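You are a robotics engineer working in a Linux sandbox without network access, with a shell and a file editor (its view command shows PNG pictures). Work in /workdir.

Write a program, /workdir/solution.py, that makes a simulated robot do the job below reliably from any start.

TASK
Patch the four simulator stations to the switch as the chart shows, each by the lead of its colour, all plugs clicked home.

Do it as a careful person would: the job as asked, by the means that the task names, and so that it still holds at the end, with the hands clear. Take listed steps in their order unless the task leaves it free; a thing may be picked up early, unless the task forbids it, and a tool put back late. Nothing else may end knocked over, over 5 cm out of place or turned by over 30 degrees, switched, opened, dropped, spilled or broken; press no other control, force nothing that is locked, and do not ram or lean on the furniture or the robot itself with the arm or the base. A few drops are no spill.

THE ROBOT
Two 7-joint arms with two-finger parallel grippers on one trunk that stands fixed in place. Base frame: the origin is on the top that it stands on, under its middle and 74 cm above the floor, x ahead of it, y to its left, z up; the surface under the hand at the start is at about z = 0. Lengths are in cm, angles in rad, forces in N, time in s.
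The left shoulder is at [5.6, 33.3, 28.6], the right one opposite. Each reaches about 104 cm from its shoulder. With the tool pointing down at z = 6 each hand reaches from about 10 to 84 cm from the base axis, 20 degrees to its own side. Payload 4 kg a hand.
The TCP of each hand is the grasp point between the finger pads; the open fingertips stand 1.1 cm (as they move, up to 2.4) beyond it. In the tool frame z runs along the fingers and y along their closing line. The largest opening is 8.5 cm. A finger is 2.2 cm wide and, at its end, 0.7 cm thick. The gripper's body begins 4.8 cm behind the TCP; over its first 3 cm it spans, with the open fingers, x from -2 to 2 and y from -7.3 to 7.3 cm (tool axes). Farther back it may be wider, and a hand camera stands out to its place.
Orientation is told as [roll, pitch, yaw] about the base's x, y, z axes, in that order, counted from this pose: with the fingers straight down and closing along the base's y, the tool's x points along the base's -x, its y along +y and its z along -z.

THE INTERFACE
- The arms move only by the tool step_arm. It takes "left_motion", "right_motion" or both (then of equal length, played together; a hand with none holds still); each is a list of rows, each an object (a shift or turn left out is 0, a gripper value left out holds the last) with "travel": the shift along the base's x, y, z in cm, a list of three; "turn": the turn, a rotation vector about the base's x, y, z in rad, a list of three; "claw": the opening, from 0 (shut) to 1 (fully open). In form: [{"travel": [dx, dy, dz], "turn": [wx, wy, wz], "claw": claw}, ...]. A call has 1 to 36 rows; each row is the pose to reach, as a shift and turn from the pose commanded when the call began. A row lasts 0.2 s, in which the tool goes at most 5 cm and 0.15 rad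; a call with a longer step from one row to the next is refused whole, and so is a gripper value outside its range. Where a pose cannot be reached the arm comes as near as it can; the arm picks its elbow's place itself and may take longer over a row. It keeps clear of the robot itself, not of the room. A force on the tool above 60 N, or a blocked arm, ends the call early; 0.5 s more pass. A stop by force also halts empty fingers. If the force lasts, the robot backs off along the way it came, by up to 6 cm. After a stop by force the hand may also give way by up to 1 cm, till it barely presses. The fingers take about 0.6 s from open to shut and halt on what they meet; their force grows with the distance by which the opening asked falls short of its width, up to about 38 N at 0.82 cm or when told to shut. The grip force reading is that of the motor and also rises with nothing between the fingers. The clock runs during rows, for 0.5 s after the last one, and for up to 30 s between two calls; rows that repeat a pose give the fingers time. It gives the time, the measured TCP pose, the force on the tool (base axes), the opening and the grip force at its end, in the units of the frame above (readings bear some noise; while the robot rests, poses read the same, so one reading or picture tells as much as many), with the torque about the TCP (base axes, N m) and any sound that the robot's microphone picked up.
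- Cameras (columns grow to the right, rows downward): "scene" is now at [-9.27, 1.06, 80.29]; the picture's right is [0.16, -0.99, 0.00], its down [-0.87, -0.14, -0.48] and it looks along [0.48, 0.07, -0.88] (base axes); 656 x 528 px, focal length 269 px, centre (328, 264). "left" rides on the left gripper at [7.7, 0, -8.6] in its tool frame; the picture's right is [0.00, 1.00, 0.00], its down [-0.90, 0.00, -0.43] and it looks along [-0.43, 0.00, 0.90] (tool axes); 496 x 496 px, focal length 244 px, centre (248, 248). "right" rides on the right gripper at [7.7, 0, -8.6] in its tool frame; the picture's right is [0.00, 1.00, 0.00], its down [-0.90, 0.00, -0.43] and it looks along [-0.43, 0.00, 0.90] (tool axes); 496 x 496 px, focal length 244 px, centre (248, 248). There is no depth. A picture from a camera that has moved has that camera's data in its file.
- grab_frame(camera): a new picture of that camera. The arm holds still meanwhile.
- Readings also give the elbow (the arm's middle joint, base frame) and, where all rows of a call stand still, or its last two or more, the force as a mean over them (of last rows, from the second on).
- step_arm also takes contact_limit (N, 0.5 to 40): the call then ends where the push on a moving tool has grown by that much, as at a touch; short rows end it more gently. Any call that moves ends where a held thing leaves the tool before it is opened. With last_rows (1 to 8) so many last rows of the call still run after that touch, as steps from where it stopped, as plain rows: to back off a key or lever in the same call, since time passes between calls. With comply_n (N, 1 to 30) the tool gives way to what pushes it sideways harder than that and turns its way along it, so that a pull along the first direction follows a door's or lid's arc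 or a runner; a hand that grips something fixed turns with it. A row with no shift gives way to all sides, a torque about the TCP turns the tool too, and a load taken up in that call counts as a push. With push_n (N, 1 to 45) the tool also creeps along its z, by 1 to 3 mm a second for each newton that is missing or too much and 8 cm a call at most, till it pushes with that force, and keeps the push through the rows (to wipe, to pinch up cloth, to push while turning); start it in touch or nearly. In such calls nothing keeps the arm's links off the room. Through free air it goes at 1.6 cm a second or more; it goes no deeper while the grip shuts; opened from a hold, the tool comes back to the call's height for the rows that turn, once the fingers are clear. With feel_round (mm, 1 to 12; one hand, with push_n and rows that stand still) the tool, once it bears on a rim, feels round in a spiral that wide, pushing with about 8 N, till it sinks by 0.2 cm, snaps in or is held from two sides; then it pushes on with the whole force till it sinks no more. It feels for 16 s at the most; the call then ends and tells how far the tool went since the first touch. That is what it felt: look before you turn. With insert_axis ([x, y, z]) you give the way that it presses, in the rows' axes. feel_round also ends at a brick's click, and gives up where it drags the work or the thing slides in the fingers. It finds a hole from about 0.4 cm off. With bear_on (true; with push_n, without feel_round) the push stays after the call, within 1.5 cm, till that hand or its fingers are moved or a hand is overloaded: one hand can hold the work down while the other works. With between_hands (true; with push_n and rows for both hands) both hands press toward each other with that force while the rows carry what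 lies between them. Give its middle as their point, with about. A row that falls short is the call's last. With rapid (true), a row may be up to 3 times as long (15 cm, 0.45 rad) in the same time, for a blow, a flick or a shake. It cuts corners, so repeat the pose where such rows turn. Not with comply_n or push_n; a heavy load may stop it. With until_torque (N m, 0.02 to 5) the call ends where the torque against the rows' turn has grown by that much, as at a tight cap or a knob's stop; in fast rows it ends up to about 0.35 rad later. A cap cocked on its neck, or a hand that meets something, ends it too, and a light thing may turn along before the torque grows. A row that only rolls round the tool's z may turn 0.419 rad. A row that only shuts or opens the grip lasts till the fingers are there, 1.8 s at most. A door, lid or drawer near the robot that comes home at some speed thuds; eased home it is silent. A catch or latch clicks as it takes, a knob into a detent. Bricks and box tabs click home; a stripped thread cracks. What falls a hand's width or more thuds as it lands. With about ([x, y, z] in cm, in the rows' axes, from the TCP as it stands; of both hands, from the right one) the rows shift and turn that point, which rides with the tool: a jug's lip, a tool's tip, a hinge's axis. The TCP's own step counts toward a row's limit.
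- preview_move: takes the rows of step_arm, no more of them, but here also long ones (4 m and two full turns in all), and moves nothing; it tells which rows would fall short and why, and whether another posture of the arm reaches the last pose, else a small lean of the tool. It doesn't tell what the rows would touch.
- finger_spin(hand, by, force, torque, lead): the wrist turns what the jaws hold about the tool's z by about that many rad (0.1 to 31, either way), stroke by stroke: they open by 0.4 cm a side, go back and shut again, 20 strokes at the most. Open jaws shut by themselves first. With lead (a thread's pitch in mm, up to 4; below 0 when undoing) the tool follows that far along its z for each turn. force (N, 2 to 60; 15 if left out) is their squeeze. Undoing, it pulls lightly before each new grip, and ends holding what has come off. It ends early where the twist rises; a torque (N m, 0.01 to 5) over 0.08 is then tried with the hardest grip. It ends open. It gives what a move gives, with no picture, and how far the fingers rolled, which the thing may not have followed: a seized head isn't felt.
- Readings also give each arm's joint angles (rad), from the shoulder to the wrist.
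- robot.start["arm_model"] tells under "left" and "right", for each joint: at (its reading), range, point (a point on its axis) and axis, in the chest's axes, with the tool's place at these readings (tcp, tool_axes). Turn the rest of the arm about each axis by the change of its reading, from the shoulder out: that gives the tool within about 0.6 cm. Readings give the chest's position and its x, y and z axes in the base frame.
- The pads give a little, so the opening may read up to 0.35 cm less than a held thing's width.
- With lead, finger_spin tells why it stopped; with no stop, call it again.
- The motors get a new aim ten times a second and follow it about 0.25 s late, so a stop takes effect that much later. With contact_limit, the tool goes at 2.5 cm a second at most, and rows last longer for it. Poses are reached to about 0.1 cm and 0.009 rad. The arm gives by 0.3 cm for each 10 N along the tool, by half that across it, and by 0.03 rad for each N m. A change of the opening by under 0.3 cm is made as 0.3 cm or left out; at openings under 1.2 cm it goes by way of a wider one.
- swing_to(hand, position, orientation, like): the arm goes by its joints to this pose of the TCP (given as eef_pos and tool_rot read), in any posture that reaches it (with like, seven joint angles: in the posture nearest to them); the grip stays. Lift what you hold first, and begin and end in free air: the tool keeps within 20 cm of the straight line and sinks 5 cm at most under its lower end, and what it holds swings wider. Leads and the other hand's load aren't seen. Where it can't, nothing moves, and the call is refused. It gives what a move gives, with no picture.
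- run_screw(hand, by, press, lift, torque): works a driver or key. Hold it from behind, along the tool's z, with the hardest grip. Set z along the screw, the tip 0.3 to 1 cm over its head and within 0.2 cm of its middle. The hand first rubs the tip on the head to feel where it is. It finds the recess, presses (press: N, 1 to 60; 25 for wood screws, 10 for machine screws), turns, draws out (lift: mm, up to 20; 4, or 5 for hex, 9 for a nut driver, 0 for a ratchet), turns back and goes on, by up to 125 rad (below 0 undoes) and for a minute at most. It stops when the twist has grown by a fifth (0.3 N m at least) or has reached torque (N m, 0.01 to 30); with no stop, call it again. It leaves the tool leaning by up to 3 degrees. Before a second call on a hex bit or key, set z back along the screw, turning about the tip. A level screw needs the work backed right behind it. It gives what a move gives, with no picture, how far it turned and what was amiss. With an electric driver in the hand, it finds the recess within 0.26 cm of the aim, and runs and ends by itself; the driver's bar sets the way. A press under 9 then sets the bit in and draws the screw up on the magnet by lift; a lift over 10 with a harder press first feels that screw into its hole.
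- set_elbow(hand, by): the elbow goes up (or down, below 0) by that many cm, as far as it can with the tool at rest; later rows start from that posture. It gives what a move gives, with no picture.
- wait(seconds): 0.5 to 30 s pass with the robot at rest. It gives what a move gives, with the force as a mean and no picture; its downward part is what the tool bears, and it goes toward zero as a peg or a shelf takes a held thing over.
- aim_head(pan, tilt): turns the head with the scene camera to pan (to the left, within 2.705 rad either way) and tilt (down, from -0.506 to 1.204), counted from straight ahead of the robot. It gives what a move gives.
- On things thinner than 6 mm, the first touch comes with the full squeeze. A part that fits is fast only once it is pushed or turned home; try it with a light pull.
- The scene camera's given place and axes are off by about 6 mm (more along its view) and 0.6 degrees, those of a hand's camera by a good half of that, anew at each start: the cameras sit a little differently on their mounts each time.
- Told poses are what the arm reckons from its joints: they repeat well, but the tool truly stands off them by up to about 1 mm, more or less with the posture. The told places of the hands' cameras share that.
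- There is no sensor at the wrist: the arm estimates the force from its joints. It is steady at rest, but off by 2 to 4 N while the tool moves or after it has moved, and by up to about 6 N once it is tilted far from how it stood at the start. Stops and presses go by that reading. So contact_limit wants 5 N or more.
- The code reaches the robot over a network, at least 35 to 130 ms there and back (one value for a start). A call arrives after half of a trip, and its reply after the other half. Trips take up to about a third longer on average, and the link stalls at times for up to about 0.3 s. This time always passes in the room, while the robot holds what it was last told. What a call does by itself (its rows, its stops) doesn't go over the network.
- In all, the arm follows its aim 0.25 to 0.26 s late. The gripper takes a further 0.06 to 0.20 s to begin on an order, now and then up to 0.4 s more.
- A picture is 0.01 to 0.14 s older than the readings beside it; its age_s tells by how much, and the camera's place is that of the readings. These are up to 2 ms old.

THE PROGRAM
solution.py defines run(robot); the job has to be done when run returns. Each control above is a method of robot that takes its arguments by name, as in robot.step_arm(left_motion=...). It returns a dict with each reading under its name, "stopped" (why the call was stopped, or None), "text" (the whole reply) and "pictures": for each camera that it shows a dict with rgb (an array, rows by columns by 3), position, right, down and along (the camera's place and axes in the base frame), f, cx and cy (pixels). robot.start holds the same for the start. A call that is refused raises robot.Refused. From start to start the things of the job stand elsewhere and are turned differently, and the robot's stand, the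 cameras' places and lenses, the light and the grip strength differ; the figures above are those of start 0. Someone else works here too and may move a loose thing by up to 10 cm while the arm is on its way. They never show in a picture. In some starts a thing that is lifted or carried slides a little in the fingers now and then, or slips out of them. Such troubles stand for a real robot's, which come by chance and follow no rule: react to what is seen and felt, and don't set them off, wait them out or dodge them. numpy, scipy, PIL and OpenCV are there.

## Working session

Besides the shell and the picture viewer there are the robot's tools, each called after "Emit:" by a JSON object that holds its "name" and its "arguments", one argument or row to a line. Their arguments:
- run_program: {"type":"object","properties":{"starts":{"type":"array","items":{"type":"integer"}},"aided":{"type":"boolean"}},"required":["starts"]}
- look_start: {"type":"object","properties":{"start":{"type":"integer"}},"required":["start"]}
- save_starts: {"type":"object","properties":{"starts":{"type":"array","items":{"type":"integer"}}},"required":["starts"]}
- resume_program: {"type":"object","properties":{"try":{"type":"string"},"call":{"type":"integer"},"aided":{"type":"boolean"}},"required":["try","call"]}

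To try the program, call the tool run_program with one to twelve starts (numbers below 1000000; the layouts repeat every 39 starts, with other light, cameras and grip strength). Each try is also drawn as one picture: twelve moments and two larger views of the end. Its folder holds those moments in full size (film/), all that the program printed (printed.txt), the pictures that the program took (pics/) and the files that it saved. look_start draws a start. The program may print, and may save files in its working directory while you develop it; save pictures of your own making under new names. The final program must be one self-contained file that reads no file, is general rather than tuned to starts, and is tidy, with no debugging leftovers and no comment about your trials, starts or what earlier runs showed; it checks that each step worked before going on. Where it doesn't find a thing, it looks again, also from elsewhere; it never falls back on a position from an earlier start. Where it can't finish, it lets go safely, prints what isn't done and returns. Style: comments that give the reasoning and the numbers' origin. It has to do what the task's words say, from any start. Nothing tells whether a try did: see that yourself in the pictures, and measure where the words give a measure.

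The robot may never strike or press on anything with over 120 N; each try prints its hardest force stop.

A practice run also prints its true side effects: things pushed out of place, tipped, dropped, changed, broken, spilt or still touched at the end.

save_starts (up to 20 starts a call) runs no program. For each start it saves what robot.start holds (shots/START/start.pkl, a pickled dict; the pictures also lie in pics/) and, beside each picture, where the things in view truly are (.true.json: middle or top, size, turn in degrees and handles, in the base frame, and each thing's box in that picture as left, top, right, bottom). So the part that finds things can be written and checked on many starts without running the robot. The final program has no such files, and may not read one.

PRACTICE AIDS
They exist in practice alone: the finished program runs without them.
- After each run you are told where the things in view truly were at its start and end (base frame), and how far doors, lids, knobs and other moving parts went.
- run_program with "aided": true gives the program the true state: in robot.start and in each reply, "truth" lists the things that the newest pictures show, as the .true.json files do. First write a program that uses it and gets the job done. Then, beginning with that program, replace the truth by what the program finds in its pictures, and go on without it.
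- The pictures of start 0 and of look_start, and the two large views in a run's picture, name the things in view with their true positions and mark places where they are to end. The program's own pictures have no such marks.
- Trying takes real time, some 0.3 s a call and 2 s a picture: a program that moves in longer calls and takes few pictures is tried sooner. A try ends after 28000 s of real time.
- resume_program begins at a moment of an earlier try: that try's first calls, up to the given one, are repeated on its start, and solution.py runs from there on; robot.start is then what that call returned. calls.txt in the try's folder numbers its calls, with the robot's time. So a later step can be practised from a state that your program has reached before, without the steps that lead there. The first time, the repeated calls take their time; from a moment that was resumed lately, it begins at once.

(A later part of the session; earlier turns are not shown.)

```bash
cd /workdir; cat src/h_bench.py; cat tools/dev_log.py; cat tools/x_resume.py
```

```text
# ---------------------------------------------------------------- getting about the bench

class Bench:
    """What is known of the bench, and the moves through free air."""

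    def __init__(self, robot):
        self.robot = robot
        self.arms = [Arm(robot, "right"), Arm(robot, "left")]
        self.rail = None
        self.chart = None
        self.filled = {}            # port: colour of the lead that has clicked into it

    def other(self, arm):
        return self.arms[arm is self.arms[0]]

    def room(self, arm, other_joints=None):
        other = self.other(arm)
        chart = chart_face(self.rail, 6.5, 0.0) if self.chart is None else self.chart       # cautious until measured
        return Room(self.rail if arm.rail is None else arm.rail, chart, self.filled, arm.linkage,
                    other.linkage, other.joints if other_joints is None else other_joints)

    # ---- in and out among the cords

    def level_shifts(self, tool):
        """Ways out from under the leads' arches; rising there, the hand would hook one."""
        front = (placed(tool, HAND_BALLS[:, :3])[:, 0] + HAND_BALLS[:, 3]).max()
        depth = min(front - self.rail[0, 3] + ARCH_REACH, 15)
        if not self.filled or depth < 2 or tool[2, 3] > ARCH_HEIGHT:
            return []
        return [share * depth * (aside - X) for share in (1, 0.7, 0.4) for aside in (0, 0.3 * Z, 0.4 * Y, -0.4 * Y)]

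    @staticmethod
    def rising_shifts(tool, height=18.0):
        rise = min(height - tool[2, 3], 10)
        return [rise * way for way in (Z, Z - 0.6 * X, -tool[:3, 2], Z / 2)] if rise > 2 else []

    def free_ways(self, arm, joints, tool, shifts):
        """(pose, posture) at the end of each straight way that is free, or no tighter than its start."""
        if not len(shifts):
            return []
        room, goals = self.room(arm), shifted(tool, np.array(shifts))
        grace = max(0.15 - room.slack(joints[None])[0], 0)
        postures, slack = room.trace(np.tile(joints, (len(goals), 1)), [goals], grace=grace)
        return list(zip(goals[slack > 0], postures[slack > 0]))

    def back_away(self, arm, shifts):
        """Take the first free one of the ways; where a cord holds the hand back, return and take another."""
        start, tried = arm.tool, []
        for goal, _ in self.free_ways(arm, arm.joints, start, shifts):
            way = unit(goal[:3, 3] - start[:3, 3])
            if all(way @ other < 0.96 for other in tried):
                if not arm.feels_something([goal], TUG_FORCE):
                    return
                arm.feels_something([start], SNAG_FORCE)
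                tried.append(way)

    def withdraw(self, arm, upward=False):
        """Into free air: on the level as the hand came in, or upward where its own cord now lies in that way."""
        if upward:
            back = -arm.tool[:3, 2]
            self.back_away(arm, [far * unit(way) for far in (10, 5) for way in (back, back + Z, Z, back - X, Z - X)])
            self.back_away(arm, self.rising_shifts(arm.tool, ARCH_HEIGHT + 4))
        else:
            self.back_away(arm, self.level_shifts(arm.tool))
            self.back_away(arm, self.rising_shifts(arm.tool))

    def travel(self, arm, posture, goal=None):
        """Go to a posture.  A swing feels nothing, so near the cords the hand goes on by guarded, straight moves."""
        room, way_in = self.room(arm), []
        if goal is not None and room.slack(posture[None], aloft=True)[0] < 0:
            for shifts in (self.level_shifts, self.rising_shifts):
                for outer in self.free_ways(arm, posture, goal, shifts(goal))[:1]:
                    way_in, (goal, posture) = [goal] + way_in, outer
        for variant in range(4):
            way = room.swings(arm.joints, posture, variant)
            if way is not None and arm.swing(way, goal):
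                if way_in:
                    arm.move(way_in, contact_limit=SNAG_FORCE)
                return
            if variant % 2:             # the tight place may be where the arm is
                self.back_away(arm, [far * unit(way) for far in (8, 4)
                                     for way in (Z, Z - X, Z + Y, Z - Y, -arm.tool[:3, 2], -X, X, Y, -Y)])
        raise Setback(f"no free way for the {arm.side} arm")

    def park(self, arm):
        """Out of the other arm's way, with the wrist left as it is if that is shorter."""
        if not arm.parked:
            flipped = PARKED * [1, 1, 1, 1, 1, -1, 1] - [0, 0, 0, 0, np.pi, 0, 0]
            options = np.array([PARKED, flipped, flipped + [0, 0, 0, 0, 5.6, 0, 0]])
            options[:, 6] = np.clip(arm.joints[6], -2.6, 2.6)
            self.travel(arm, options[np.argmin(swing_length(arm.joints, options))])
            arm.parked = True

    # ---- looking

    def is_open(self, points, eye):
        """Could a plug be at these points, and be seen there past the boxes and the mast?"""
        lines = points[:, None] + unit(eye - points)[:, None] * np.arange(0.5, 14, 0.7)[:, None]
        far = points[:, None] + (eye - points)[:, None] * np.linspace(0.1, 1, 10)[:, None]
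        off_chart = (points - self.chart[:3, 3]) @ self.chart[:3, 2] > 1.2
        return off_chart & (gap_to_boxes(self.rail, lines).min(1) > 0) & (gap_to_balls(far, Room.MAST).min(1) > 0)

    def view_from(self, arm, goals, costs, apart_from=()):
        """A picture from the pose best reached clear of everything, 11 cm or more from some views; a list of one, or empty."""
        for view in apart_from:
            apart = np.linalg.norm(eye_of(goals) - view.camera[:3, 3], axis=1) > 11
            goals, costs = goals[apart], costs[apart]
        if not len(goals):
            return []
        seeds = np.array([arm.joints, [0.3, 0.6, -0.3, 1.6, 0.2, 1.3, 2.0], [0.3, 0.6, -0.3, 1.6, 0.2, 1.3, -1.0]])
        goals, costs = np.repeat(goals, len(seeds), 0), np.repeat(costs, len(seeds))
        q, found = arm.linkage.solve(goals, np.resize(seeds, (len(goals), 7)))
        slack = self.room(arm, PARKED).slack(q, aloft=True)
        costs = costs + swing_length(arm.joints, q) - 0.5 * np.minimum(slack, 3)
        usable = np.flatnonzero(found & (slack > 0.5))
        for best in usable[np.argsort(costs[usable])][:7:3]:
            self.park(self.other(arm))
            try:
                self.travel(arm, q[best], goals[best])
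            except Setback as setback:
                print(setback)
            else:
                return [arm.picture()]
        return []

    def view_of(self, arm, target, distance, headings, tilt=(0.0, 0.0), apart_from=()):
        """A view of a target; the hand may lean by 20 degrees more to get there."""
        leans = [(0, 0), (0.35, 0), (-0.35, 0), (0, 0.35), (0, -0.35)]
        goals = np.array([viewing_pose(target, distance, heading, np.add(tilt, lean))
                          for heading in headings for lean in leans])
        return self.view_from(arm, goals, np.tile([0, 1, 1, 1, 1], len(headings)), apart_from)

    def look_at(self, arm, target):
        """Two views of a place, some 15 cm apart; fewer where the arm can't get there."""
        views, headings = [], (0, 0.4, -0.4, 0.8, -0.8)
        for tilt in sorted([(0.24, 0.08), (-0.24, -0.12)], key=lambda tilt: tilt[0] * (arm.tool[1, 3] - target[1])):
            views += (self.view_of(arm, target, 30, headings, tilt, views)
                      or self.view_of(arm, target, 37, headings, tilt, views))
        return views

    def look_across(self, arm, place, across):
        """A view of a place from 30 degrees or more toward either end of a direction; a list of one, or empty."""
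        tilts = [far * np.array([np.cos(angle), np.sin(angle)]) for far in (0.4, 0.65) for angle in np.arange(8) * np.pi / 4]
        goals = np.array([viewing_pose(place, far, heading, tilt)
                          for far in (23, 29) for heading in (0, 0.8, -0.8) for tilt in tilts])
        sights = eye_of(goals) - place
        slants = np.abs(unit(sights) @ across)
        good = (slants > 0.5) & self.is_open(np.tile(place, (len(goals), 1)), place + sights)
        return self.view_from(arm, goals[good], (0.15 * np.linalg.norm(sights, axis=1) - 4 * slants)[good])

    def look_level(self, arm, place, apart_from):
        """A view of a place from the front and under 40 degrees over the level; a list of one, or empty."""
        tilts = [far * np.array([np.sin(angle), -np.cos(angle)]) for far in (0.7, 0.85, 1.0, 1.2) for angle in (-0.5, -0.2, 0.2, 0.5)]
        goals = np.array([viewing_pose(place, far, heading, tilt)
                          for far in (22, 26) for heading in 0.8 * np.arange(-3, 4) for tilt in tilts])
        sights = eye_of(goals) - place
        slopes = unit(sights)[:, 2]
        good = (slopes > 0.3) & (slopes < 0.65)
        return self.view_from(arm, goals[good], (0.25 * np.linalg.norm(sights, axis=1) + 8 * slopes)[good], apart_from)

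    def find_rail(self):
        """The rail's rough place, from the head; if it isn't seen, from other angles."""
        self.rail = glimpse_rail(View(self.robot.start["pictures"]["scene"]))
        for pan in (0.2, 0.7, -0.4):
            if self.rail is None:
                self.robot.aim_head(pan=pan, tilt=1.0)
                self.rail = glimpse_rail(View(self.robot.grab_frame(camera="scene")["pictures"]["scene"]))
        if self.rail is None:
            raise Setback("the switch was not found")

    def survey(self, arm):
        """Measure the rail with this arm's camera, and that camera's mount with it; gives the views."""
        stations, middle, switch = placed(self.rail, [(0, y, BOX_TOP) for y in (-13, -5, 5)])
        sights = [(middle, 25, (0, 0.2, -0.2)), (stations, 21, (0.75, 0.6)), (switch, 21, (-0.75, -0.6))]
        for distance in (0, 3, 7):
            views = []
            for target, far, headings in sights:
                views += (self.view_of(arm, target, far + distance, headings)
                          or self.view_of(arm, middle, far + distance + 4, headings))
            rail = align_rail(views[0], self.rail) if len(views) > 1 else None
            found = rail is not None and calibrate(views, rail)
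            if found:
                arm.mount, arm.rail = found
                self.rail = arm.rail
                return views
        raise Setback(f"the {arm.side} camera could not measure the ports")

    def study_chart(self, arm, views):
        """Where the chart stands, and {colour: its two ports}; more views are added until it is legible."""
        for y, height, far in ((-12, 15, 27), (-2, 15, 27), (-20, 13, 25), (6, 13, 25), (-8, 16, 34), (-8, 10, 24)):
            target = placed(self.rail, [9 + CHART_SLOPE * height, y, height])
            views = views + self.view_of(arm, target, far, (0, 0.2, -0.2), (0, -0.4))
            chart = locate_chart(views, arm.rail) if len(views) > 4 else None
            patches = chart is not None and read_chart(chart_rows(views, chart), port_labels(views, arm.rail))
            if patches:
                self.chart = chart
                return patches
        raise Setback("the chart could not be read")

# ---- development logging
import sys, pickle, time, traceback, functools, builtins
_run = run; CAP = 3000
def run(robot):
    np.set_printoptions(precision=2, suppress=True, linewidth=220)
    LOG, TXT, JL, ST = [], [], [], dict(clock=0, truth=None, n=0)
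    def say(*a): TXT.append('%6.1f #%d v%d ' % (ST['clock'], ST['n'], len(LOG)) + ' '.join(str(x) for x in a))
    G = globals(); STUCK = []; POS = []
    G['print'] = lambda *a: (say('PRINT', *a) if not hasattr(a[0], 'told') else None)
    def call2(r):
        a = ST['P'].arm; return dict(a.play([{'travel': [0, 0, 0]}]), stopped=r['stopped'], text='')
    class Spy:
        Refused = robot.Refused; start = robot.start
        def __getattr__(self, name):
            def call(**k):
                ST['n'] += 1
                if ST['clock'] > CAP: raise TimeoutError('cap')
                try: r = getattr(robot, name)(**k)
                except robot.Refused as e:
                    say('REFUSAL', name, k.get('hand'), str(e)[:60], 'from', JL and JL[-1][2].get(k.get('hand')), 'like', np.array(k.get('like', 0)).round(3).tolist()); raise
                ST['clock'] = r.get('clock', ST['clock'])
                if r.get('truth') and r.get('pictures'): ST['truth'] = r['truth']
                heard = [l for l in r['text'].split('\n') if 'heard' in l or 'first touch' in l]
                if r.get('stopped') or heard:
                    sides = [s for s in ('left', 'right') if s + '_motion' in k]
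                    say('   ', name, {a: b for a, b in k.items() if 'motion' not in a and a not in ('position','orientation','like')}, r.get('stopped'), heard, ['F%s at%s w%.2f' % (np.array(r[s + '_force']), np.array(r[s + '_eef_pos']), r[s + '_gripper_width']) for s in sides])
                    if 'feel_round' in k and ST.get('P') and ST['P'].held is not None:
                        P = ST['P']; P.arm.read(r); say('    SEAT est', np.linalg.solve(P.arm.rail, P.arm.tool @ P.held)[:3, 3] - [0, PORT_OFFSETS[ST['port']], SEATED_HEIGHT])
                ST['text'] = r['text']; POS.append({s: np.array(r.get(s + '_eef_pos', 0)) for s in ('left', 'right')}); JL.append((ST['n'], name, {s: r.get(s + '_joint angles') for s in ('left', 'right')}))
                if name == 'preview_move' and 'short' in r['text']: say('PREVIEW', r['text'][:260])
                return r
            return call
    def truths(colour):
        return [(np.array(t['centre']), round(t['yaw']), t['tilt'], t['foot_top_z'][1]) for t in ST['truth'] or [] if t['name'] == colour + ' network plug']
    def near(c, p): return sorted(truths(c), key=lambda t: np.linalg.norm(t[0] - p))[:1]
    def ps(P): return '%s nose%s roll%.0f' % (P[:3, 3], P[:3, 0], np.degrees(np.arctan2(P[2, 1], P[2, 2])))
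    def hs(H): 
        G = np.linalg.inv(H); return 'tip%s lean%.1f' % (G[:3, 3] + FINGER_REACH * G[:3, 2], np.degrees(np.arctan2(-G[2, 2], G[0, 2])))
    def wrap(owner, name, show, before=None):
        if not isinstance(owner, dict) and not hasattr(owner, name): return
        f = getattr(owner, name) if not isinstance(owner, dict) else owner[name]
        def g(*a, **k):
            t = time.process_time()
            if before: before(*a)
            try: r = f(*a, **k)
            except Setback as e:
                if not hasattr(e, 'told'): say('SETBACK in', name, ':', e, [l for l in ST['text'].split('\n') if 'short' in l] if 'short' in str(e) else '', mis()); e.told = 1; 'no free way' in str(e) and STUCK.append(ST['travel'])
                raise
            m = show(r, *a) if show else None
            if m: say(name, m, '(%.1fs)' % (time.process_time() - t))
            return r
        if isinstance(owner, dict): owner[name] = g
        else: setattr(owner, name, g)
    wrap(Arm, 'picture', lambda v, arm: LOG.append((arm.side, dict(rgb=v.rgb, told=v.told, camera=v.camera, focal=v.focal, centre=v.centre, tool=v.tool, opening=v.opening, truth=[t for t in ST['truth'] or [] if 'plug' in t['name']], note=None))))
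    wrap(G, 'fit_plug', lambda r, *a: ST.update(fit=r))
    def mis(): return 'mis %.2f/%.2f' % ST['fit'][1:] if ST.get('fit') else 'nofit'
    def cs(C):
        if not C: return 'none'
        r = C.route
        return '%s plug%s port %s lean %.0f roll %.2f cost %.1f %s way%s' % (C.arm.side, C.plug[:2, 3].round(), r.port, np.degrees(r.lean), r.frame[2, 1], C.cost, ps(r.goal) if r.port is None else r.goal[:2, 2].round(), r.way)
    wrap(Patcher, '__init__', lambda r, s, *a: ST.update(P=s))
    wrap(Patcher, 'survey', lambda r, s, arm: '%s %s' % (arm.side, arm.rail[:2, 3]))
    wrap(Patcher, 'study_chart', lambda r, *a: str(r))
    wrap(Patcher, 'look_for', lambda r, s, c, *a: '%s %s %s T%s' % (c, s.arm.side, [ps(p) for p in r[0]], [t for t in truths(c) if not 6.5 < t[0][2] < 6.95]))
    wrap(Patcher, 'way_to_port', lambda r, *a: cs(r) if len(a) == 3 else None); wrap(Patcher, 'way_to_spot', lambda r, *a: cs(r))
    wrap(Patcher, 'look_again', lambda r, s, c, *a: LOG[-1][1].update(note=('near', c, r)) or ps(r) + ' ' + mis())
    wrap(Patcher, 'grip', lambda r, s, c, *a: 'w %.2f %s' % (s.arm.opening, hs(s.held)))
    wrap(Patcher, 'onward_route', lambda r, *a: 'port %d seat%s run %s way%s' % (r.port, r.goal[:2, 2].round(), r.run_in, r.way))
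    wrap(Patcher, 'check_hold', lambda r, s, c, *a: LOG[-1][1].update(note=('held', c, s.arm.tool @ s.held)) or '%s %s at %s T%s' % (hs(s.held), mis(), placed(s.arm.tool @ s.held, [.65, 0, 0]), near(c, s.arm.tool[:3, 3])))
    wrap(Patcher, 'push_home', lambda r, s, c, R: 'DONE %s %d' % (c, R.port), lambda s, c, R: ST.update(port=R.port))
    wrap(Arm, 'press_down', lambda r, a, *n: ('snap' if a.snaps > ST['snaps'] else 'NOSNAP F%s' % a.force) + ' sank %.2f' % (ST['z'] - a.tool[2, 3]), lambda a, *n: ST.update(snaps=a.snaps, z=a.tool[2, 3]))
    wrap(Patcher, 'arrange', lambda r, s, *a: str(r) + str(s.last_seen))
    wrap(Arm, 'is_held_sideways', lambda r, a: '%s %.2f' % (r, np.linalg.norm(POS[-2][a.side] - POS[-3][a.side]))); wrap(Patcher, 'push_from_behind', lambda r, *a: 'done'); wrap(G, 'lying_on', lambda r, *a: str(dict(r)))
    wrap(Patcher, 'cord_holds', lambda r, *a: '%d' % len(r)); wrap(RoutePlanner, 'pull', lambda r, s, h, l, y: r and '%s lean %.0f to %s' % (ps(h), np.degrees(l), r[1][-1][:3, 3])); wrap(Patcher, 'pull_cord', lambda r, s, c, *a: 'pulled T%s' % truths(c)); wrap(G, 'cord_line', lambda r, v, c, *a: '%s n %d %s' % (c, len(r), r[::4].round(1).tolist()))
    wrap(Patcher, 'travel', None, lambda s, arm, q, goal=None: ST.update(travel=dict(side=arm.side, a=arm.joints, b=q, goal=goal, rail=s.rail, chart=s.chart, filled=dict(s.filled), other=s.other(arm).joints)))
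    wrap(Patcher, 'inspect', lambda r, s: 'filled %s raised %s' % (sorted(s.filled), s.raised))
    wrap(Patcher, 'offsets_in', lambda r, s, v, p: '%s el%.0f %s' % (s.arm.side, np.degrees(np.arcsin(unit(v.camera[:3, 3] - port_points(s.rail)[p].mean(0))[2])), {k: None if o is None else o[1:].round(2).tolist() for k, o in r.items()}))
    wrap(Patcher, 'press_again', lambda r, s, p, o: 'PRESSED %d %s' % (p, o)); wrap(Patcher, 'release', lambda r, s, seat: 'seat%s z%s' % (seat[:2, 2].round(), s.arm.tool[:3, 2]))
    wrap(Patcher, 'look_across', lambda r, s, arm, p, a: 'none' if not r else None)
    wrap(Patcher, 'withdraw', lambda r, s, arm, *a: 'to %s' % arm.tool[:3, 3])
    wrap(Patcher, 'lay_down', lambda r, *a: 'laid')
    for name in G.get('EXTRA_WRAPS', []): wrap(Patcher, name, lambda r, *a: 'ok ' + str(r)[:150])
    wrap(Patcher, 'back_away', None); wrap(Patcher, 'sweep_port', lambda r, s, R: 'SWEPT %s F%s' % ((s.arm.tool @ s.held - R.goal)[:3, 3], s.arm.force)); wrap(Patcher, 'finds_port', lambda r, *a: str(r)); wrap(Patcher, 'off_seat', lambda r, s, *a: '%s F%s' % (r, s.arm.force))
    for name in ('advance', 'let_go', 'plug_in'): wrap(Patcher, name, None)
    try: _run(Spy())
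    except TimeoutError: say('CAP')
    except Exception: say('CRASH', traceback.format_exc()); builtins.print(TXT[-1][-150:])
    finally:
        P = ST.get('P')
        say('END filled', sorted(P.filled) if P else None, 'setbacks', sum('SETBACK' in l for l in TXT)); builtins.print(TXT[-1])
        pickle.dump(STUCK, open('stuck.pkl', 'wb'))
        pickle.dump(JL, open('joints.pkl', 'wb'))
        open('log.txt', 'w').write('\n'.join(TXT) + '\n')
        pickle.dump(LOG, open('views.pkl', 'wb'))

def restore(robot, S):
    P=Patcher(robot); P.chart=np.array(S['chart']); P.filled=dict(S['filled'])
    for a in P.arms: a.mount=np.array(S['mount'][a.side]); P.rail=a.rail=np.array(S['rail'][a.side])
    P.presses={p:[] for p in P.filled}
    P.patches={'red':(2,5),'yellow':(0,6),'green':(4,7),'purple':(1,8)}
    P.last_seen={c:placed(P.rail,[-12,8 if c in('red','green') else -10,0]) for c in P.patches}
    return P
STATE={'mount': {'left': [[0.999997, -0.000247, -0.002261, 0.207149], [0.000262, 0.99998, 0.006339, -0.13882], [0.002259, -0.006339, 0.999977, -0.684054], [0.0, 0.0, 0.0, 1.0]], 'right': [[0.99999, 0.003227, -0.003067, -0.09849], [-0.003221, 0.999993, 0.001998, 0.025594], [0.003074, -0.001988, 0.999993, 0.069738], [0.0, 0.0, 0.0, 1.0]]}, 'rail': {'left': [[0.999993, -0.003833, 0.0, 41.718935], [0.003833, 0.999993, 0.0, 11.025443], [0.0, 0.0, 1.0, 0.0], [0.0, 0.0, 0.0, 1.0]], 'right': [[0.999999, -0.001679, 0.0, 41.852195], [0.001679, 0.999999, 0.0, 10.854481], [0.0, 0.0, 1.0, 0.0], [0.0, 0.0, 0.0, 1.0]]}, 'chart': [[0.505549, 0.012167, -0.862712, 49.89954], [-0.006151, 0.999926, 0.010497, 3.056741], [0.862776, 0.0, 0.505587, 0.0], [0.0, 0.0, 0.0, 1.0]], 'filled': {2: 'red', 5: 'red', 6: 'yellow', 0: 'yellow', 4: 'green', 7: 'green', 1: 'purple', 8: 'purple'}}
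def _run(robot):
    P=restore(robot,STATE)
    P.measure=lambda:None; P.patch_all(); P.stand_clear()
```

```bash
cd /workdir; cat src/g_plug.py; tail -120 runs/043_start103/log.txt | cut -c1-220
```

```text
# ---------------------------------------------------------------- seeing the plugs

def _ring(x, radius):
    return [(x, radius * np.cos(a), radius * np.sin(a)) for a in np.arange(8) * np.pi / 4]


_CORNERS = np.array(list(product((-1, 1), repeat=3)))
# Convex parts of a plug, as points in its frame; the boot's edges are rounded by 2 mm.
BOOT = np.vstack([_CORNERS * (BOOT_HALF - 0.17 * (1 - keep)) for keep in np.eye(3)])
RELIEF = np.array(_ring(-BOOT_HALF[0], 0.52) + _ring(-BOOT_HALF[0] - RELIEF_LENGTH, 0.27))
STUB = np.array(_ring(-BOOT_HALF[0], CORD_RADIUS) + _ring(-BOOT_HALF[0] - 2.0, CORD_RADIUS))
NOSE = _CORNERS * [NOSE_LENGTH / 2, 0.65, 0.4] + (BOOT_HALF[0] + NOSE_LENGTH / 2) * X
COLOURED = 0.12                 # a lead's strength is 0.3 to 0.9, the bench's under 0.05
FREE = np.array([2.0, 2.0, 2.0, 1.0, 1.0, 1.0])         # how far a fit may stray from its guess

Sighting = namedtuple("Sighting", "pose misfit unfilled")


def _inside(view, points, pixels):
    """How far each pixel lies inside the outline of a convex part, in pixels."""
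    outline = view.project(points)
    outline = outline[cv2.convexHull(outline.astype(np.float32), returnPoints=False)[:, 0]]
    edges = np.roll(outline, -1, 0) - outline
    normals = unit(np.c_[-edges[:, 1], edges[:, 0]] + 1e-9)
    return (pixels @ normals.T - (outline * normals).sum(1)).min(1)


def _covered(view, plug, pixels):
    """How far each pixel would have the plug's colour; seen from the front, the nose hides some of it."""
    depth = np.max([_inside(view, placed(plug, part), pixels) for part in (BOOT, RELIEF, STUB)], 0)
    if (view.camera[:3, 3] - plug[:3, 3]) @ plug[:3, 0] > BOOT_HALF[0]:
        depth = np.minimum(depth, -_inside(view, placed(plug, NOSE), pixels))
    return 0.5 + 0.5 * np.tanh(depth / max(1.0, view.scale_at(plug[:3, 3]) / 12))


def _evidence(view, colour, plug):
    """Pixels round the plug, how far each has its colour, and their weights; None if it is mostly hidden."""
    scale = view.scale_at(plug[:3, 3])
    stride = int(scale / 12) + 1
    outline = view.project(placed(plug, np.vstack([BOOT, RELIEF])))
    low, high = np.int_(outline.min(0) - 0.9 * scale), np.int_(outline.max(0) + 0.9 * scale)
    size = np.array(view.rgb.shape[1::-1])
    if (low < -0.9 * scale).any() or (high > size + 0.9 * scale).any():
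        return None
    low, high = np.maximum(low, 0), np.minimum(high, size)
    pixels = np.mgrid[low[0]:high[0]:stride, low[1]:high[1]:stride].reshape(2, -1).T
    at = pixels[:, 1], pixels[:, 0]
    strength = view.colours[colour][at]
    own = strength > COLOURED
    others = np.any([image[at] > COLOURED for name, image in view.colours.items() if name != colour], 0)
    known = (view.unhidden[at] > 0) & ~others
    if known[_covered(view, plug, pixels) > 0.5].mean() < 0.5:
        return None
    full = 0.85 * np.percentile(strength[own], 60) if own.any() else 1.0
    return pixels, np.minimum(strength / full, 1), (known | own) * stride / 12


def _shares(plug, view, pixels, filled, weights):
    """The shares of the boot's outline that are unfilled or spill over, and that are unfilled."""
    covered = _covered(view, plug, pixels)
    near = _inside(view, placed(plug, BOOT), pixels) > -0.35 * view.scale_at(plug[:3, 3])
    errors = np.array([np.abs(covered - filled), np.maximum(covered - filled, 0)])
    return errors @ (weights * near) / (covered @ (weights * near) + 1e-6)


def fit_plug(views, colour, guess, leeway=FREE, rounds=2):
    """The pose whose outline best fills the colour in the views; None if no view shows the place.

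    The misfit is the worst view's share of the outline that is unfilled or spills over.
    A cord behind the plug also spills over, so the unfilled share is given by itself, too.
    """
    plug = guess

    def misfit(change):
        moved = nudged(guess, change)
        errors = [weights * (_covered(view, moved, pixels) - filled) for view, pixels, filled, weights in seen]
        return np.r_[np.concatenate(errors), 0.15 * change / leeway]

    change = np.zeros(6)
    for _ in range(rounds):
        seen = [(view, *found) for view in views for found in [_evidence(view, colour, plug)] if found]
        if not seen:
            return None
        change = least_squares(misfit, change + 1e-3, x_scale=0.2, max_nfev=14, ftol=1e-3).x
        plug = nudged(guess, change)
    return Sighting(plug, *np.max([_shares(plug, *evidence) for evidence in seen], 0))


def unfilled_share(view, colour, plug):
    """How much of a plug's outline lacks its colour in a view; None if the view doesn't show the place."""
    found = _evidence(view, colour, plug)
    return found and _shares(plug, view, *found)[1]


def showing(views, colour, plug):
    """The views that show a plug at this pose."""
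    return [view for view in views for share in [unfilled_share(view, colour, plug)] if share is not None and share < 0.3]


def _thick_places(views, colour, is_open):
    """Points where all views that can see them show the colour as thick as a boot, the likeliest first."""
    radii = [ndimage.distance_transform_edt(view.colours[colour] > COLOURED).astype(np.float32) for view in views]
    places = []
    for view, radius in zip(views, radii):
        smooth = ndimage.gaussian_filter(radius, 1.5)
        rows, columns = np.nonzero((smooth == ndimage.maximum_filter(smooth, 9)) & (radius > 2.9))
        for pixel in zip(columns, rows):
            points = view.at_height(np.array(pixel), np.arange(0.3, min(view.camera[2, 3] - 8, 24), 0.15)[:, None])
            votes, voters = 0, 0
            for other, other_radius in zip(views, radii):
                depth = (points - other.camera[:3, 3]) @ other.camera[:3, 2]
                cm = other.sample(points[None], other_radius)[0] * depth / other.focal
                sees = (other.sample(points[None], other.unhidden)[0] > 0) & is_open(points, other.camera[:3, 3])
                votes = votes + sees * np.where((cm > 0.42) & (cm < 1.15), np.minimum(cm, 0.75), -1.0)
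                voters = voters + sees
            votes = np.where(voters > 1, votes, 0)
            if len(points) and votes.max() > 1.0:
                places.append((votes.max(), points[votes > votes.max() - 0.03].mean(0)))
    kept = []
    for _, place in sorted(places, key=lambda item: -item[0]):
        if all(np.linalg.norm(place - other) > 1.2 for other in kept):
            kept.append(place)
    return kept


def _likely_noses(views, colour, place):
    """The nose's two likeliest directions: colour goes on behind the boot, and ends before it."""
    k = np.arange(300) + 0.5
    rise = 1 - k / 150
    noses = np.c_[np.sqrt(1 - rise ** 2)[:, None] * np.c_[np.cos(2.39996 * k), np.sin(2.39996 * k)], rise]
    along, signs = np.array([(-2.6, 1), (-2.1, 1), (-1.6, 1), (0.9, 1), (1.9, -1), (2.4, -1)]).T
    points = place + noses[:, None] * along[:, None]
    scores = sum(np.minimum(view.sample(points, cv2.GaussianBlur(view.colours[colour], (0, 0), 1)), 0.3) @ signs
                 for view in views)
    best = noses[scores.argmax()]
    return best, noses[np.where(noses @ best < 0.7, scores, -np.inf).argmax()]


def find_plugs(views, colour, is_open):
    """The plugs of a colour that two or more views agree on, the surest first.

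    is_open(points, eye) tells where a plug could be and be seen from the eye.
    """
    found = []
    for place in _thick_places(views, colour, is_open)[:6]:
        clear = [view for view in views if is_open(place[None], view.camera[:3, 3])[0]]
        guesses = [plug_pose(place, nose, unit(Z + 1e-3 * X - nose[2] * nose)) for nose in _likely_noses(clear, colour, place)]
        guesses = [pose(place, Rotation.from_matrix(guess[:3, :3]).as_matrix()) for guess in guesses]
        fits = [fit for guess in guesses for fit in [fit_plug(clear, colour, guess, rounds=1)] if fit]
        if fits:
            best = min(fits, key=lambda fit: fit.misfit).pose
            fits = [fit_plug(clear, colour, best @ pose([0, 0, 0], turn(roll * X))) for roll in (0, np.pi / 4)]
            found += sorted(filter(None, fits), key=lambda fit: fit.misfit)[:1]
    kept = []
    for fit in sorted(found, key=lambda fit: fit.misfit):
        place = fit.pose[:3, 3]
        touching = fit.misfit < 0.42 and fit.unfilled < 0.13 and place[2] < 1.5     # twins spill over each other's outlines
        if ((fit.misfit < 0.3 or touching) and sum(is_open(place[None], view.camera[:3, 3])[0] for view in views) > 1
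                and all(np.linalg.norm(place - other.pose[:3, 3]) > 1.1 for other in kept)):
            kept.append(fit)
    return kept


def lying_on(views, grid):
    """{(upper, lower): votes} for leads that cross on a fine grid of the bench; the lower one is seen cut in two."""
    votes = Counter()
    for view in views:
        pieces, near = {}, {}
        for colour, strength in view.colours.items():
            labels = ndimage.label(view.sample(grid, strength) > COLOURED, np.ones((3, 3)))[0]
            pieces[colour] = labels * (np.bincount(labels.ravel())[labels] > 40)        # specks are mixed colours
            near[colour] = ndimage.maximum_filter(pieces[colour] > 0, 13)
        for pair in combinations(pieces, 2):
            crossings, count = ndimage.label(near[pair[0]] & near[pair[1]])
            for crossing in range(1, count + 1):
                first, second = (len(set(pieces[colour][crossings == crossing]) - {0}) for colour in pair)
                if min(first, second) > 0 and first != second:
                    votes[pair if first < second else pair[::-1]] += 1
    return votes


def other_leads_at(views, colour, points):
    """For a grid of points on the bench: does a lead of another colour lie there, and does any view tell?

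    A cord on the bench shows at the same place in all views; one in the air doesn't.
    """
    bare, seen = False, False
    for view in views:
        others = np.max([image for name, image in view.colours.items() if name != colour], 0) > COLOURED
        sees = view.sample(points, view.unhidden) > 0
        bare |= sees & (view.sample(points, cv2.dilate(np.uint8(others), np.ones((7, 7)))) == 0)
        seen |= sees
    return seen & ~bare, seen


def cord_line(views, colour, plug, is_open):
    """Points 1 cm apart along a plug's cord, as far as the views show it.

    Many lines grow from the plug at once; those that keep nearest to the colour and bend least go on.
    """
    maps = []
    for view in views:
        own = view.colours[colour] > COLOURED
        covered = (np.max(list(view.colours.values()), 0) > COLOURED) & ~own
        distances = ndimage.distance_transform_edt(~own) - ndimage.distance_transform_edt(own)
        maps.append((view, np.float32(distances), np.uint8(view.unhidden & ~covered)))
    rng = np.random.default_rng(0)
    lines = placed(plug, [(x - BOOT_HALF[0] - RELIEF_LENGTH, 0, 0) for x in (1, 0)])[None]
    costs, gaps = np.zeros(1), np.zeros(1)
    while lines.shape[1] < CORD_LENGTH - 2 and gaps[0] < 5:
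        parents = rng.integers(len(lines), size=2500)
        last = lines[parents, -1] - lines[parents, -2]
        steps = unit(last + 0.3 * rng.normal(size=last.shape))
        points = np.maximum(lines[parents, -1] + steps, [-np.inf, -np.inf, CORD_RADIUS])
        misses = np.full((len(views), len(points)), 0.3)        # in cm; so much where a view can't tell
        for miss, (view, distances, known) in zip(misses, maps):
            sees = (view.sample(points[None], known)[0] > 0) & is_open(points, view.camera[:3, 3])
            off = view.sample(points[None], distances)[0] / view.scale_at(points.mean(0)) + CORD_RADIUS
            miss[sees] = np.clip(off[sees], 0, 0.7)
        totals = costs[parents] + misses.mean(0) + 0.15 * ((steps - last) ** 2).sum(1)
        order = np.argsort(totals)
        best = order[np.sort(np.unique(np.round(points[order] / 0.3), axis=0, return_index=True)[1])[:80]]
        shown = (misses < 0.28).sum(0) > 1 + 2 * (misses > 0.6).sum(0)
        lines = np.concatenate([lines[parents[best]], points[best, None]], 1)
        costs, gaps = totals[best], np.where(shown, 0, gaps[parents] + 1)[best]
    return lines[0, 1:lines.shape[1] - int(gaps[0])]
1522.7 #4 v1 offsets_in right el21 {0: [0.06, 0.0], 1: [0.15, -0.09], 2: [0.22, 0.02], 4: [0.05, 0.19]} (0.2s)
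1534.5 #9 v2 offsets_in right el35 {0: [-0.03, 0.01], 1: [0.03, -0.02], 2: [0.12, 0.0], 4: [-0.16, 0.23]} (0.3s)
1538.3 #12 v3 offsets_in right el22 {5: [0.24, 0.04], 6: [-0.54, 0.73], 7: [-0.03, -0.04], 8: [0.05, 0.0]} (0.3s)
1543.7 #14 v4 offsets_in right el35 {5: [0.29, 0.02], 6: [-0.47, 0.61], 7: [0.05, -0.04], 8: [0.09, 0.0]} (0.3s)
1543.7 #14 v4 inspect filled [0, 1, 2, 4, 5, 6, 7, 8] raised {4: array([ 0.  , -0.06,  0.21]), 6: array([ 0.  , -0.51,  0.67])} (1.6s)
1556.7 #17 v4     step_arm {'contact_limit': 11} None ['heard: pop'] ['F[ 0.9 -1.8  5.5] at[39.7  -2.57  9.94] w2.43']
1567.6 #22 v4 withdraw to [29.44 -2.47 17.92] (0.0s)
1567.6 #22 v4 release seat[-1. -0.] z[ 0.72  0.   -0.7 ] (0.0s)
1567.6 #22 v4 press_again PRESSED 6 [ 0.   -0.51  0.67] (1.4s)
1586.5 #33 v4 press_down NOSNAP F[ 0.6 -0.8  5.8] sank 0.09 (0.0s)
1596.3 #37 v4 withdraw to [29.33 10.79 18.03] (0.0s)
1596.3 #37 v4 release seat[-1. -0.] z[ 0.81  0.   -0.59] (0.1s)
1596.3 #37 v4 press_again PRESSED 4 [ 0.   -0.06  0.21] (1.1s)
1600.3 #39 v5 offsets_in right el21 {0: [0.03, 0.0], 1: [0.14, -0.07], 2: [0.2, 0.03], 4: [0.05, 0.12]} (0.3s)
1606.9 #41 v6 offsets_in right el35 {0: [-0.02, 0.0], 1: [0.05, -0.01], 2: [0.14, 0.01], 4: [-0.15, 0.15]} (0.2s)
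1610.8 #44 v7 offsets_in right el22 {5: [0.23, 0.06], 6: None, 7: [-0.05, -0.02], 8: [0.02, 0.02]} (0.4s)
1616.0 #46 v8 offsets_in right el35 {5: [0.23, 0.0], 6: [-0.53, 1.2], 7: [0.03, -0.01], 8: [0.08, 0.01]} (0.3s)
1616.0 #46 v8 inspect filled [0, 1, 2, 4, 5, 6, 7, 8] raised {4: array([ 0.  , -0.05,  0.14]), 6: array([ 0.  , -0.53,  1.2 ])} (1.5s)
1638.7 #54 v8 withdraw to [29.53 -2.52 18.02] (0.0s)
1638.7 #54 v8 release seat[-1. -0.] z[ 0.62  0.   -0.79] (0.0s)
1638.7 #54 v8 press_again PRESSED 6 [ 0.   -0.53  1.2 ] (1.5s)
1656.5 #64 v8 press_down NOSNAP F[0.6 1.3 5.9] sank 0.04 (0.0s)
1666.5 #68 v8 withdraw to [29.42 10.8  17.97] (0.0s)
1666.5 #68 v8 release seat[-1. -0.] z[ 0.72  0.   -0.7 ] (0.0s)
1666.5 #68 v8 press_again PRESSED 4 [ 0.   -0.05  0.14] (1.1s)
1670.0 #70 v9 offsets_in right el21 {0: [0.04, 0.0], 1: [0.13, -0.08], 2: [0.21, 0.02], 4: [0.04, 0.12]} (0.3s)
1676.6 #72 v10 offsets_in right el35 {0: [-0.01, 0.0], 1: [0.05, -0.0], 2: [0.13, 0.0], 4: [-0.16, 0.14]} (0.3s)
1680.6 #75 v11 offsets_in right el22 {5: [0.25, 0.06], 6: None, 7: [-0.03, -0.02], 8: [0.05, 0.02]} (0.4s)
1685.8 #77 v12 offsets_in right el35 {5: [0.26, 0.0], 6: [-0.44, 1.17], 7: [0.05, -0.02], 8: [0.09, 0.01]} (0.3s)
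1685.8 #77 v12 inspect filled [0, 1, 2, 4, 5, 6, 7, 8] raised {6: array([ 0.  , -0.44,  1.17])} (1.7s)
1707.9 #85 v12 withdraw to [29.67 -2.43 17.96] (0.0s)
1707.9 #85 v12 release seat[-1. -0.] z[ 0.5   0.   -0.87] (0.0s)
1707.9 #85 v12 press_again PRESSED 6 [ 0.   -0.44  1.17] (1.5s)
1710.7 #87 v13 offsets_in right el23 {5: [0.24, 0.04], 6: [0.24, 0.68], 7: [0.01, -0.04], 8: [0.08, 0.0]} (0.3s)
1713.6 #89 v14 offsets_in right el35 {5: [0.27, 0.0], 6: [-0.51, 1.22], 7: [0.06, -0.03], 8: [0.11, 0.01]} (0.3s)
1713.6 #89 v14 PRINT the yellow plug has come out of its port
1718.3 #92 v15 offsets_in right el21 {0: [0.03, 0.0], 1: [0.13, -0.09], 2: [0.19, 0.01], 4: [0.02, 0.09]} (0.2s)
1724.8 #94 v16 offsets_in right el35 {0: [-0.02, 0.0], 1: [0.04, -0.02], 2: [0.12, 0.0], 4: [-0.19, 0.15]} (0.3s)
1724.8 #94 v16 inspect filled [0, 1, 2, 4, 5, 7, 8] raised {} (1.5s)
1769.6 #121 v27 look_for yellow right ['[45.41 -1.81  7.37] nose[ 0.1   0.97 -0.24] roll4'] T[(array([45.3, -1. ,  7. ]), -1, 78, 8.0)] (4.4s)
1769.6 #121 v27 way_to_port right plug[45. -2.] port 6 lean 46 roll 0.06 cost 5.1 [-1. -0.] way[1.71 0.   0.  ] (3.7s)
1786.1 #126 v28 look_again [45.39 -1.76  7.39] nose[ 0.07  0.98 -0.2 ] roll-1 mis 0.12/0.06 (0.2s)
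1787.9 #128 v29 look_again [45.39 -1.74  7.38] nose[ 0.05  0.98 -0.18] roll-1 mis 0.13/0.07 (0.2s)
1790.7 #130 v29 grip w 1.44 tip[ 0.08 -0.    0.42] lean46.2 (0.5s)
1790.7 #131 v29 onward_route port 6 seat[-1. -0.] run 4.0 way[1.66 0.   0.  ] (0.1s)
1793.1 #133 v30 check_hold tip[0.03 0.04 0.42] lean46.1 mis 0.13/0.06 at [45.44 -1.15 11.24] T[(array([45.3, -1.1, 11. ]), -3, 78, 12.0)] (0.1s)
1798.6 #135 v31 check_hold tip[ 0.17 -0.01  0.42] lean46.2 mis 0.11/0.04 at [37.89 -1.92  8.59] T[(array([38.1, -1.9,  8.4]), 93, 2, 10.3)] (0.1s)
1818.2 #137 v31     step_arm {'push_n': 10, 'feel_round': 4, 'insert_axis': [0, 0, -1]} None ['the right tool went since the first touch: [-0.21, -0.39, -0.34]'] ['F[-0.8 -0.7 14. ] at[39.51 -2.37 10.07] w1.41']
1818.2 #137 v31     SEAT est [-0.2  -0.51  1.16]
1818.2 #138 v32 check_hold tip[ 0.48 -0.01  0.42] lean46.2 mis 0.14/0.03 at [41.68 -2.45  8.26] T[(array([42.1, -2.4,  8.1]), 89, 11, 10.0)] (0.1s)
1818.2 #138 v32 off_seat [-0.2  -0.52  1.47] F[-0.8 -0.7 14. ] (0.1s)
1819.4 #139 v32 finds_port False (0.2s)
1822.5 #141 v32     step_arm {'contact_limit': 8} stopped in row 3 (right hand): the force on the tool changed by as much as was asked; the commanded pose now lies on the row's line, as far along as the tool got [] ['F[-
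1822.5 #141 v32 sweep_port SWEPT [-0.33  0.03  1.46] F[-0.4 -0.4  3.3] (0.0s)
1839.5 #142 v32     step_arm {'push_n': 10, 'feel_round': 4, 'insert_axis': [0, 0, -1]} None ['the right tool went since the first touch: [0.25, -0.32, -0.23]'] ['F[2.  4.1 9.9] at[39.64 -2.15  9.84] w1.41']
1839.5 #142 v32     SEAT est [-0.08 -0.33  1.23]
1839.5 #143 v33 check_hold tip[0.72 0.01 0.42] lean46.2 mis 0.17/0.03 at [41.8  -2.26  8.26] T[(array([42.1, -2.2,  8.1]), 90, 7, 10.0)] (0.1s)
1839.5 #143 v33 off_seat [-0.08 -0.34  1.47] F[2.  4.1 9.9] (0.1s)
1840.7 #144 v33 finds_port False (0.2s)
1840.7 #144 v33 SETBACK in push_home : the yellow plug has missed its port  mis 0.17/0.03
1860.2 #149 v33 withdraw to [30.49 -2.9  18.02] (0.1s)
1873.9 #157 v36 look_for yellow right ['[38.66 -0.97  6.42] nose[0.52 0.82 0.25] roll20'] T[(array([38.8, -0.3,  6.5]), -49, 102, 7.8)] (2.8s)
1873.9 #157 v36 way_to_port left plug[39. -1.] port 6 lean 46 roll -0.13 cost 14.9 [-1. -0.] way[2.1 0.  0. ] (1.6s)
1873.9 #157 v36 way_to_spot right plug[39. -1.] port None lean 80 roll -0.13 cost 10.7 [30.25  3.28  0.65] nose[-0.38  0.92  0.  ] roll0 way[0.96 0.   0.  ] (4.1s)
1904.4 #169 v39 look_for yellow left ['[38.61 -0.84  6.3 ] nose[0.53 0.82 0.23] roll20'] T[(array([38.8, -0.3,  6.5]), -49, 102, 7.8)] (1.6s)
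1904.4 #169 v39 way_to_port left plug[39. -1.] port 6 lean 46 roll -0.13 cost 11.5 [-1. -0.] way[2.11 0.   0.  ] (1.7s)
1918.6 #173 v40 look_again [38.65 -0.84  6.29] nose[0.52 0.82 0.23] roll20 mis 0.19/0.12 (0.2s)
1920.4 #175 v41 look_again [38.67 -0.84  6.27] nose[0.51 0.82 0.25] roll20 mis 0.20/0.12 (0.2s)
1925.4 #179 v41 grip w 1.41 tip[-0.08 -0.    0.26] lean46.4 (0.4s)
1925.4 #179 v41 SETBACK in onward_route : as it is held, the yellow plug can't reach a port  mis 0.20/0.12
1935.4 #182 v41 withdraw to [28.82  0.9  17.81] (0.0s)
1948.6 #190 v44 look_for yellow left ['[38.06  0.06  4.33] nose[ 0.46  0.74 -0.5 ] roll19'] T[(array([38.2,  0.5,  3.9]), 17, 57, 5.7)] (2.4s)
1948.6 #190 v44 way_to_port none (0.0s)
1948.6 #190 v44 way_to_spot none (0.1s)
1977.3 #204 v49 cord_line yellow n 41 [[37.0, -1.6, 5.5], [35.5, -1.0, 2.9], [36.2, 2.6, 2.4], [37.4, 6.3, 1.9], [38.7, 8.1, 0.2], [37.0, 5.3, 2.2], [35.7, 1.6, 3.0], [35.3, -2.0, 4.1], [37.0, -0.9, 6.0], [38.9, 0.5, 3.4
1977.3 #204 v49 cord_line red n 11 [[41.7, 17.8, 9.7], [42.5, 20.8, 10.7], [42.9, 24.1, 8.6]] (1.1s)
1977.3 #204 v49 cord_line green n 41 [[41.7, 11.0, 9.7], [40.6, 11.9, 12.7], [39.7, 12.7, 9.1], [38.3, 11.3, 6.0], [36.0, 9.2, 3.6], [34.0, 7.2, 0.8], [33.3, 3.7, 0.5], [35.0, 0.7, 2.3], [37.2, -1.2, 4.9], [39.8, -3.0, 7
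1977.3 #204 v49 cord_line purple n 41 [[41.7, 21.2, 9.7], [42.8, 19.4, 12.6], [44.2, 15.7, 12.7], [45.8, 12.1, 13.1], [48.1, 8.9, 14.0], [50.7, 6.1, 14.8], [50.9, 2.2, 14.6], [48.5, -0.6, 13.4], [46.1, -3.7, 12.9], [44.6
1977.3 #204 v49 cord_holds 54 (6.3s)
1977.3 #204 v49 pull [35.3  -2.09  1.55] nose[ 0.17  0.76 -0.62] roll0 lean 80 to [26.45 -6.12  3.02] (0.0s)
2004.0 #209 v49 SETBACK in pull_cord : the fingers missed the yellow cord  mis 0.15/0.05
2016.2 #213 v49 withdraw to [26.38 -4.39 17.04] (0.0s)
2031.8 #222 v52 look_for yellow left ['[37.08 -1.69  1.23] nose[0.78 0.62 0.03] roll4'] T[(array([37.6, -1.3,  1. ]), -48, 89, 1.9)] (1.4s)
2031.8 #222 v52 way_to_port left plug[37. -2.] port 6 lean 38 roll 0.06 cost 6.6 [-1. -0.] way[-3.78  0.    0.  ] (2.0s)
2053.9 #227 v53 look_again [37.1  -1.71  1.18] nose[0.75 0.66 0.06] roll-7 mis 0.26/0.11 (0.7s)
2057.8 #229 v54 look_again [37.16 -1.74  1.1 ] nose[0.76 0.65 0.04] roll-25 mis 0.23/0.11 (0.9s)
2061.6 #231 v54 grip w 1.54 tip[ 0.15 -0.    0.6 ] lean38.1 (1.9s)
2062.8 #232 v54 SETBACK in onward_route : the fingers closed to 1.54 cm, not squarely on the yellow boot  mis 0.23/0.11
2076.1 #238 v54 withdraw to [28.72 -2.95 16.61] (0.0s)
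2097.3 #246 v57 look_for yellow left ['[36.98 -1.71  1.14] nose[0.77 0.63 0.11] roll0'] T[(array([37.5, -1.3,  0.9]), -49, 89, 1.8)] (1.2s)
2097.3 #246 v57 way_to_port left plug[37. -2.] port 6 lean 30 roll 0.00 cost 12.0 [-1. -0.] way[-3.82  0.7   0.  ] (1.6s)
2115.7 #250 v58 look_again [37.   -1.71  1.13] nose[0.77 0.63 0.11] roll-0 mis 0.17/0.06 (0.5s)
2119.4 #252 v59 look_again [37.01 -1.72  1.12] nose[0.76 0.64 0.12] roll-0 mis 0.20/0.06 (0.7s)
2123.0 #254 v59 grip w 1.44 tip[ 0.29 -0.    0.64] lean29.8 (1.3s)
2123.0 #255 v59 onward_route port 6 seat[-1. -0.] run 4.0 way[-3.84  0.7   0.  ] (0.1s)
2126.9 #257 v60 check_hold tip[0.35 0.06 0.64] lean29.8 mis 0.12/0.06 at [37.52 -1.39  9.11] T[(array([37.5, -1.3,  8.8]), -51, 95, 9.7)] (0.1s)
2136.4 #260 v61 check_hold tip[0.5  0.02 0.64] lean29.8 mis 0.11/0.03 at [37.79 -1.74  8.58] T[(array([38. , -1.8,  8.4]), 92, 2, 10.2)] (0.1s)
2156.1 #262 v61     step_arm {'push_n': 10, 'feel_round': 4, 'insert_axis': [0, 0, -1]} None ['the left tool went since the first touch: [0.57, -0.11, -0.24]'] ['F[-2.   5.3  7.3] at[40.51 -1.9  10.25] w1.41']
2156.1 #262 v61     SEAT est [ 0.59 -0.13  1.25]
2156.1 #263 v62 check_hold tip[0.77 0.   0.63] lean29.8 mis 0.12/0.02 at [42.35 -1.91  8.31] T[(array([42.6, -1.9,  8.1]), 92, 4, 10.0)] (0.1s)
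2156.1 #263 v62 off_seat [ 0.58 -0.15  1.52] F[-2.   5.3  7.3] (0.1s)
2157.2 #264 v62 finds_port False (0.2s)
2160.3 #266 v62     step_arm {'contact_limit': 8} stopped in row 2 (left hand): the force on the tool changed by as much as was asked; the commanded pose now lies on the row's line, as far along as the tool got [] ['F[0.
2160.3 #266 v62 sweep_port SWEPT [-0.84 -0.03  1.54] F[0.3 2.2 1.5] (0.0s)
2169.3 #267 v62     step_arm {'push_n': 10, 'feel_round': 4, 'insert_axis': [0, 0, -1]} stopped in row 5 (left hand): it sank and bears again, or is held from two sides; the commanded pose is now the measured one ['the l
2169.3 #267 v62     SEAT est [-0.35  0.04  0.7 ]
2169.3 #268 v63 check_hold tip[0.77 0.03 0.63] lean29.8 mis 0.13/0.02 at [41.43 -1.71  7.49] T[(array([41.6, -1.7,  7.3]), 90, 3, 9.2)] (0.1s)
2169.3 #268 v63 off_seat [-0.35  0.06  0.7 ] F[-0.2  1.7 -0.1] (0.1s)
2169.3 #268 v63 finds_port True (0.1s)
2174.6 #273 v63     step_arm {} None ['heard: snap'] ['F[-2.5  5.  13. ] at[39.57 -1.64  8.89] w1.41']
2175.7 #274 v63 press_down snap sank 0.50 (0.0s)
2175.7 #274 v63 push_home DONE yellow 6 (0.4s)
2185.5 #278 v63 withdraw to [29.61 -1.35 17.98] (0.0s)
2185.5 #278 v63 release seat[-1. -0.] z[ 0.51 -0.05 -0.86] (0.0s)
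2188.0 #280 v64 offsets_in left el21 {5: [0.16, 0.0], 6: [0.01, 0.0], 7: [-0.08, -0.03], 8: [-0.02, 0.0]} (0.2s)
2190.9 #282 v65 offsets_in left el31 {5: [0.21, 0.07], 6: [0.02, 0.01], 7: [-0.06, -0.01], 8: [0.01, 0.0]} (0.3s)
2193.9 #284 v66 offsets_in left el22 {0: [-0.12, 0.0], 1: [-0.03, -0.11], 2: [0.05, 0.02], 4: [-0.16, 0.08]} (0.4s)
2199.1 #286 v67 offsets_in left el34 {0: [-0.15, 0.0], 1: [-0.1, -0.02], 2: [0.01, 0.03], 4: [-0.11, 0.05]} (0.3s)
2199.1 #286 v67 inspect filled [0, 1, 2, 4, 5, 6, 7, 8] raised {} (1.5s)
2209.6 #290 v67 END filled [0, 1, 2, 4, 5, 6, 7, 8] setbacks 4
```

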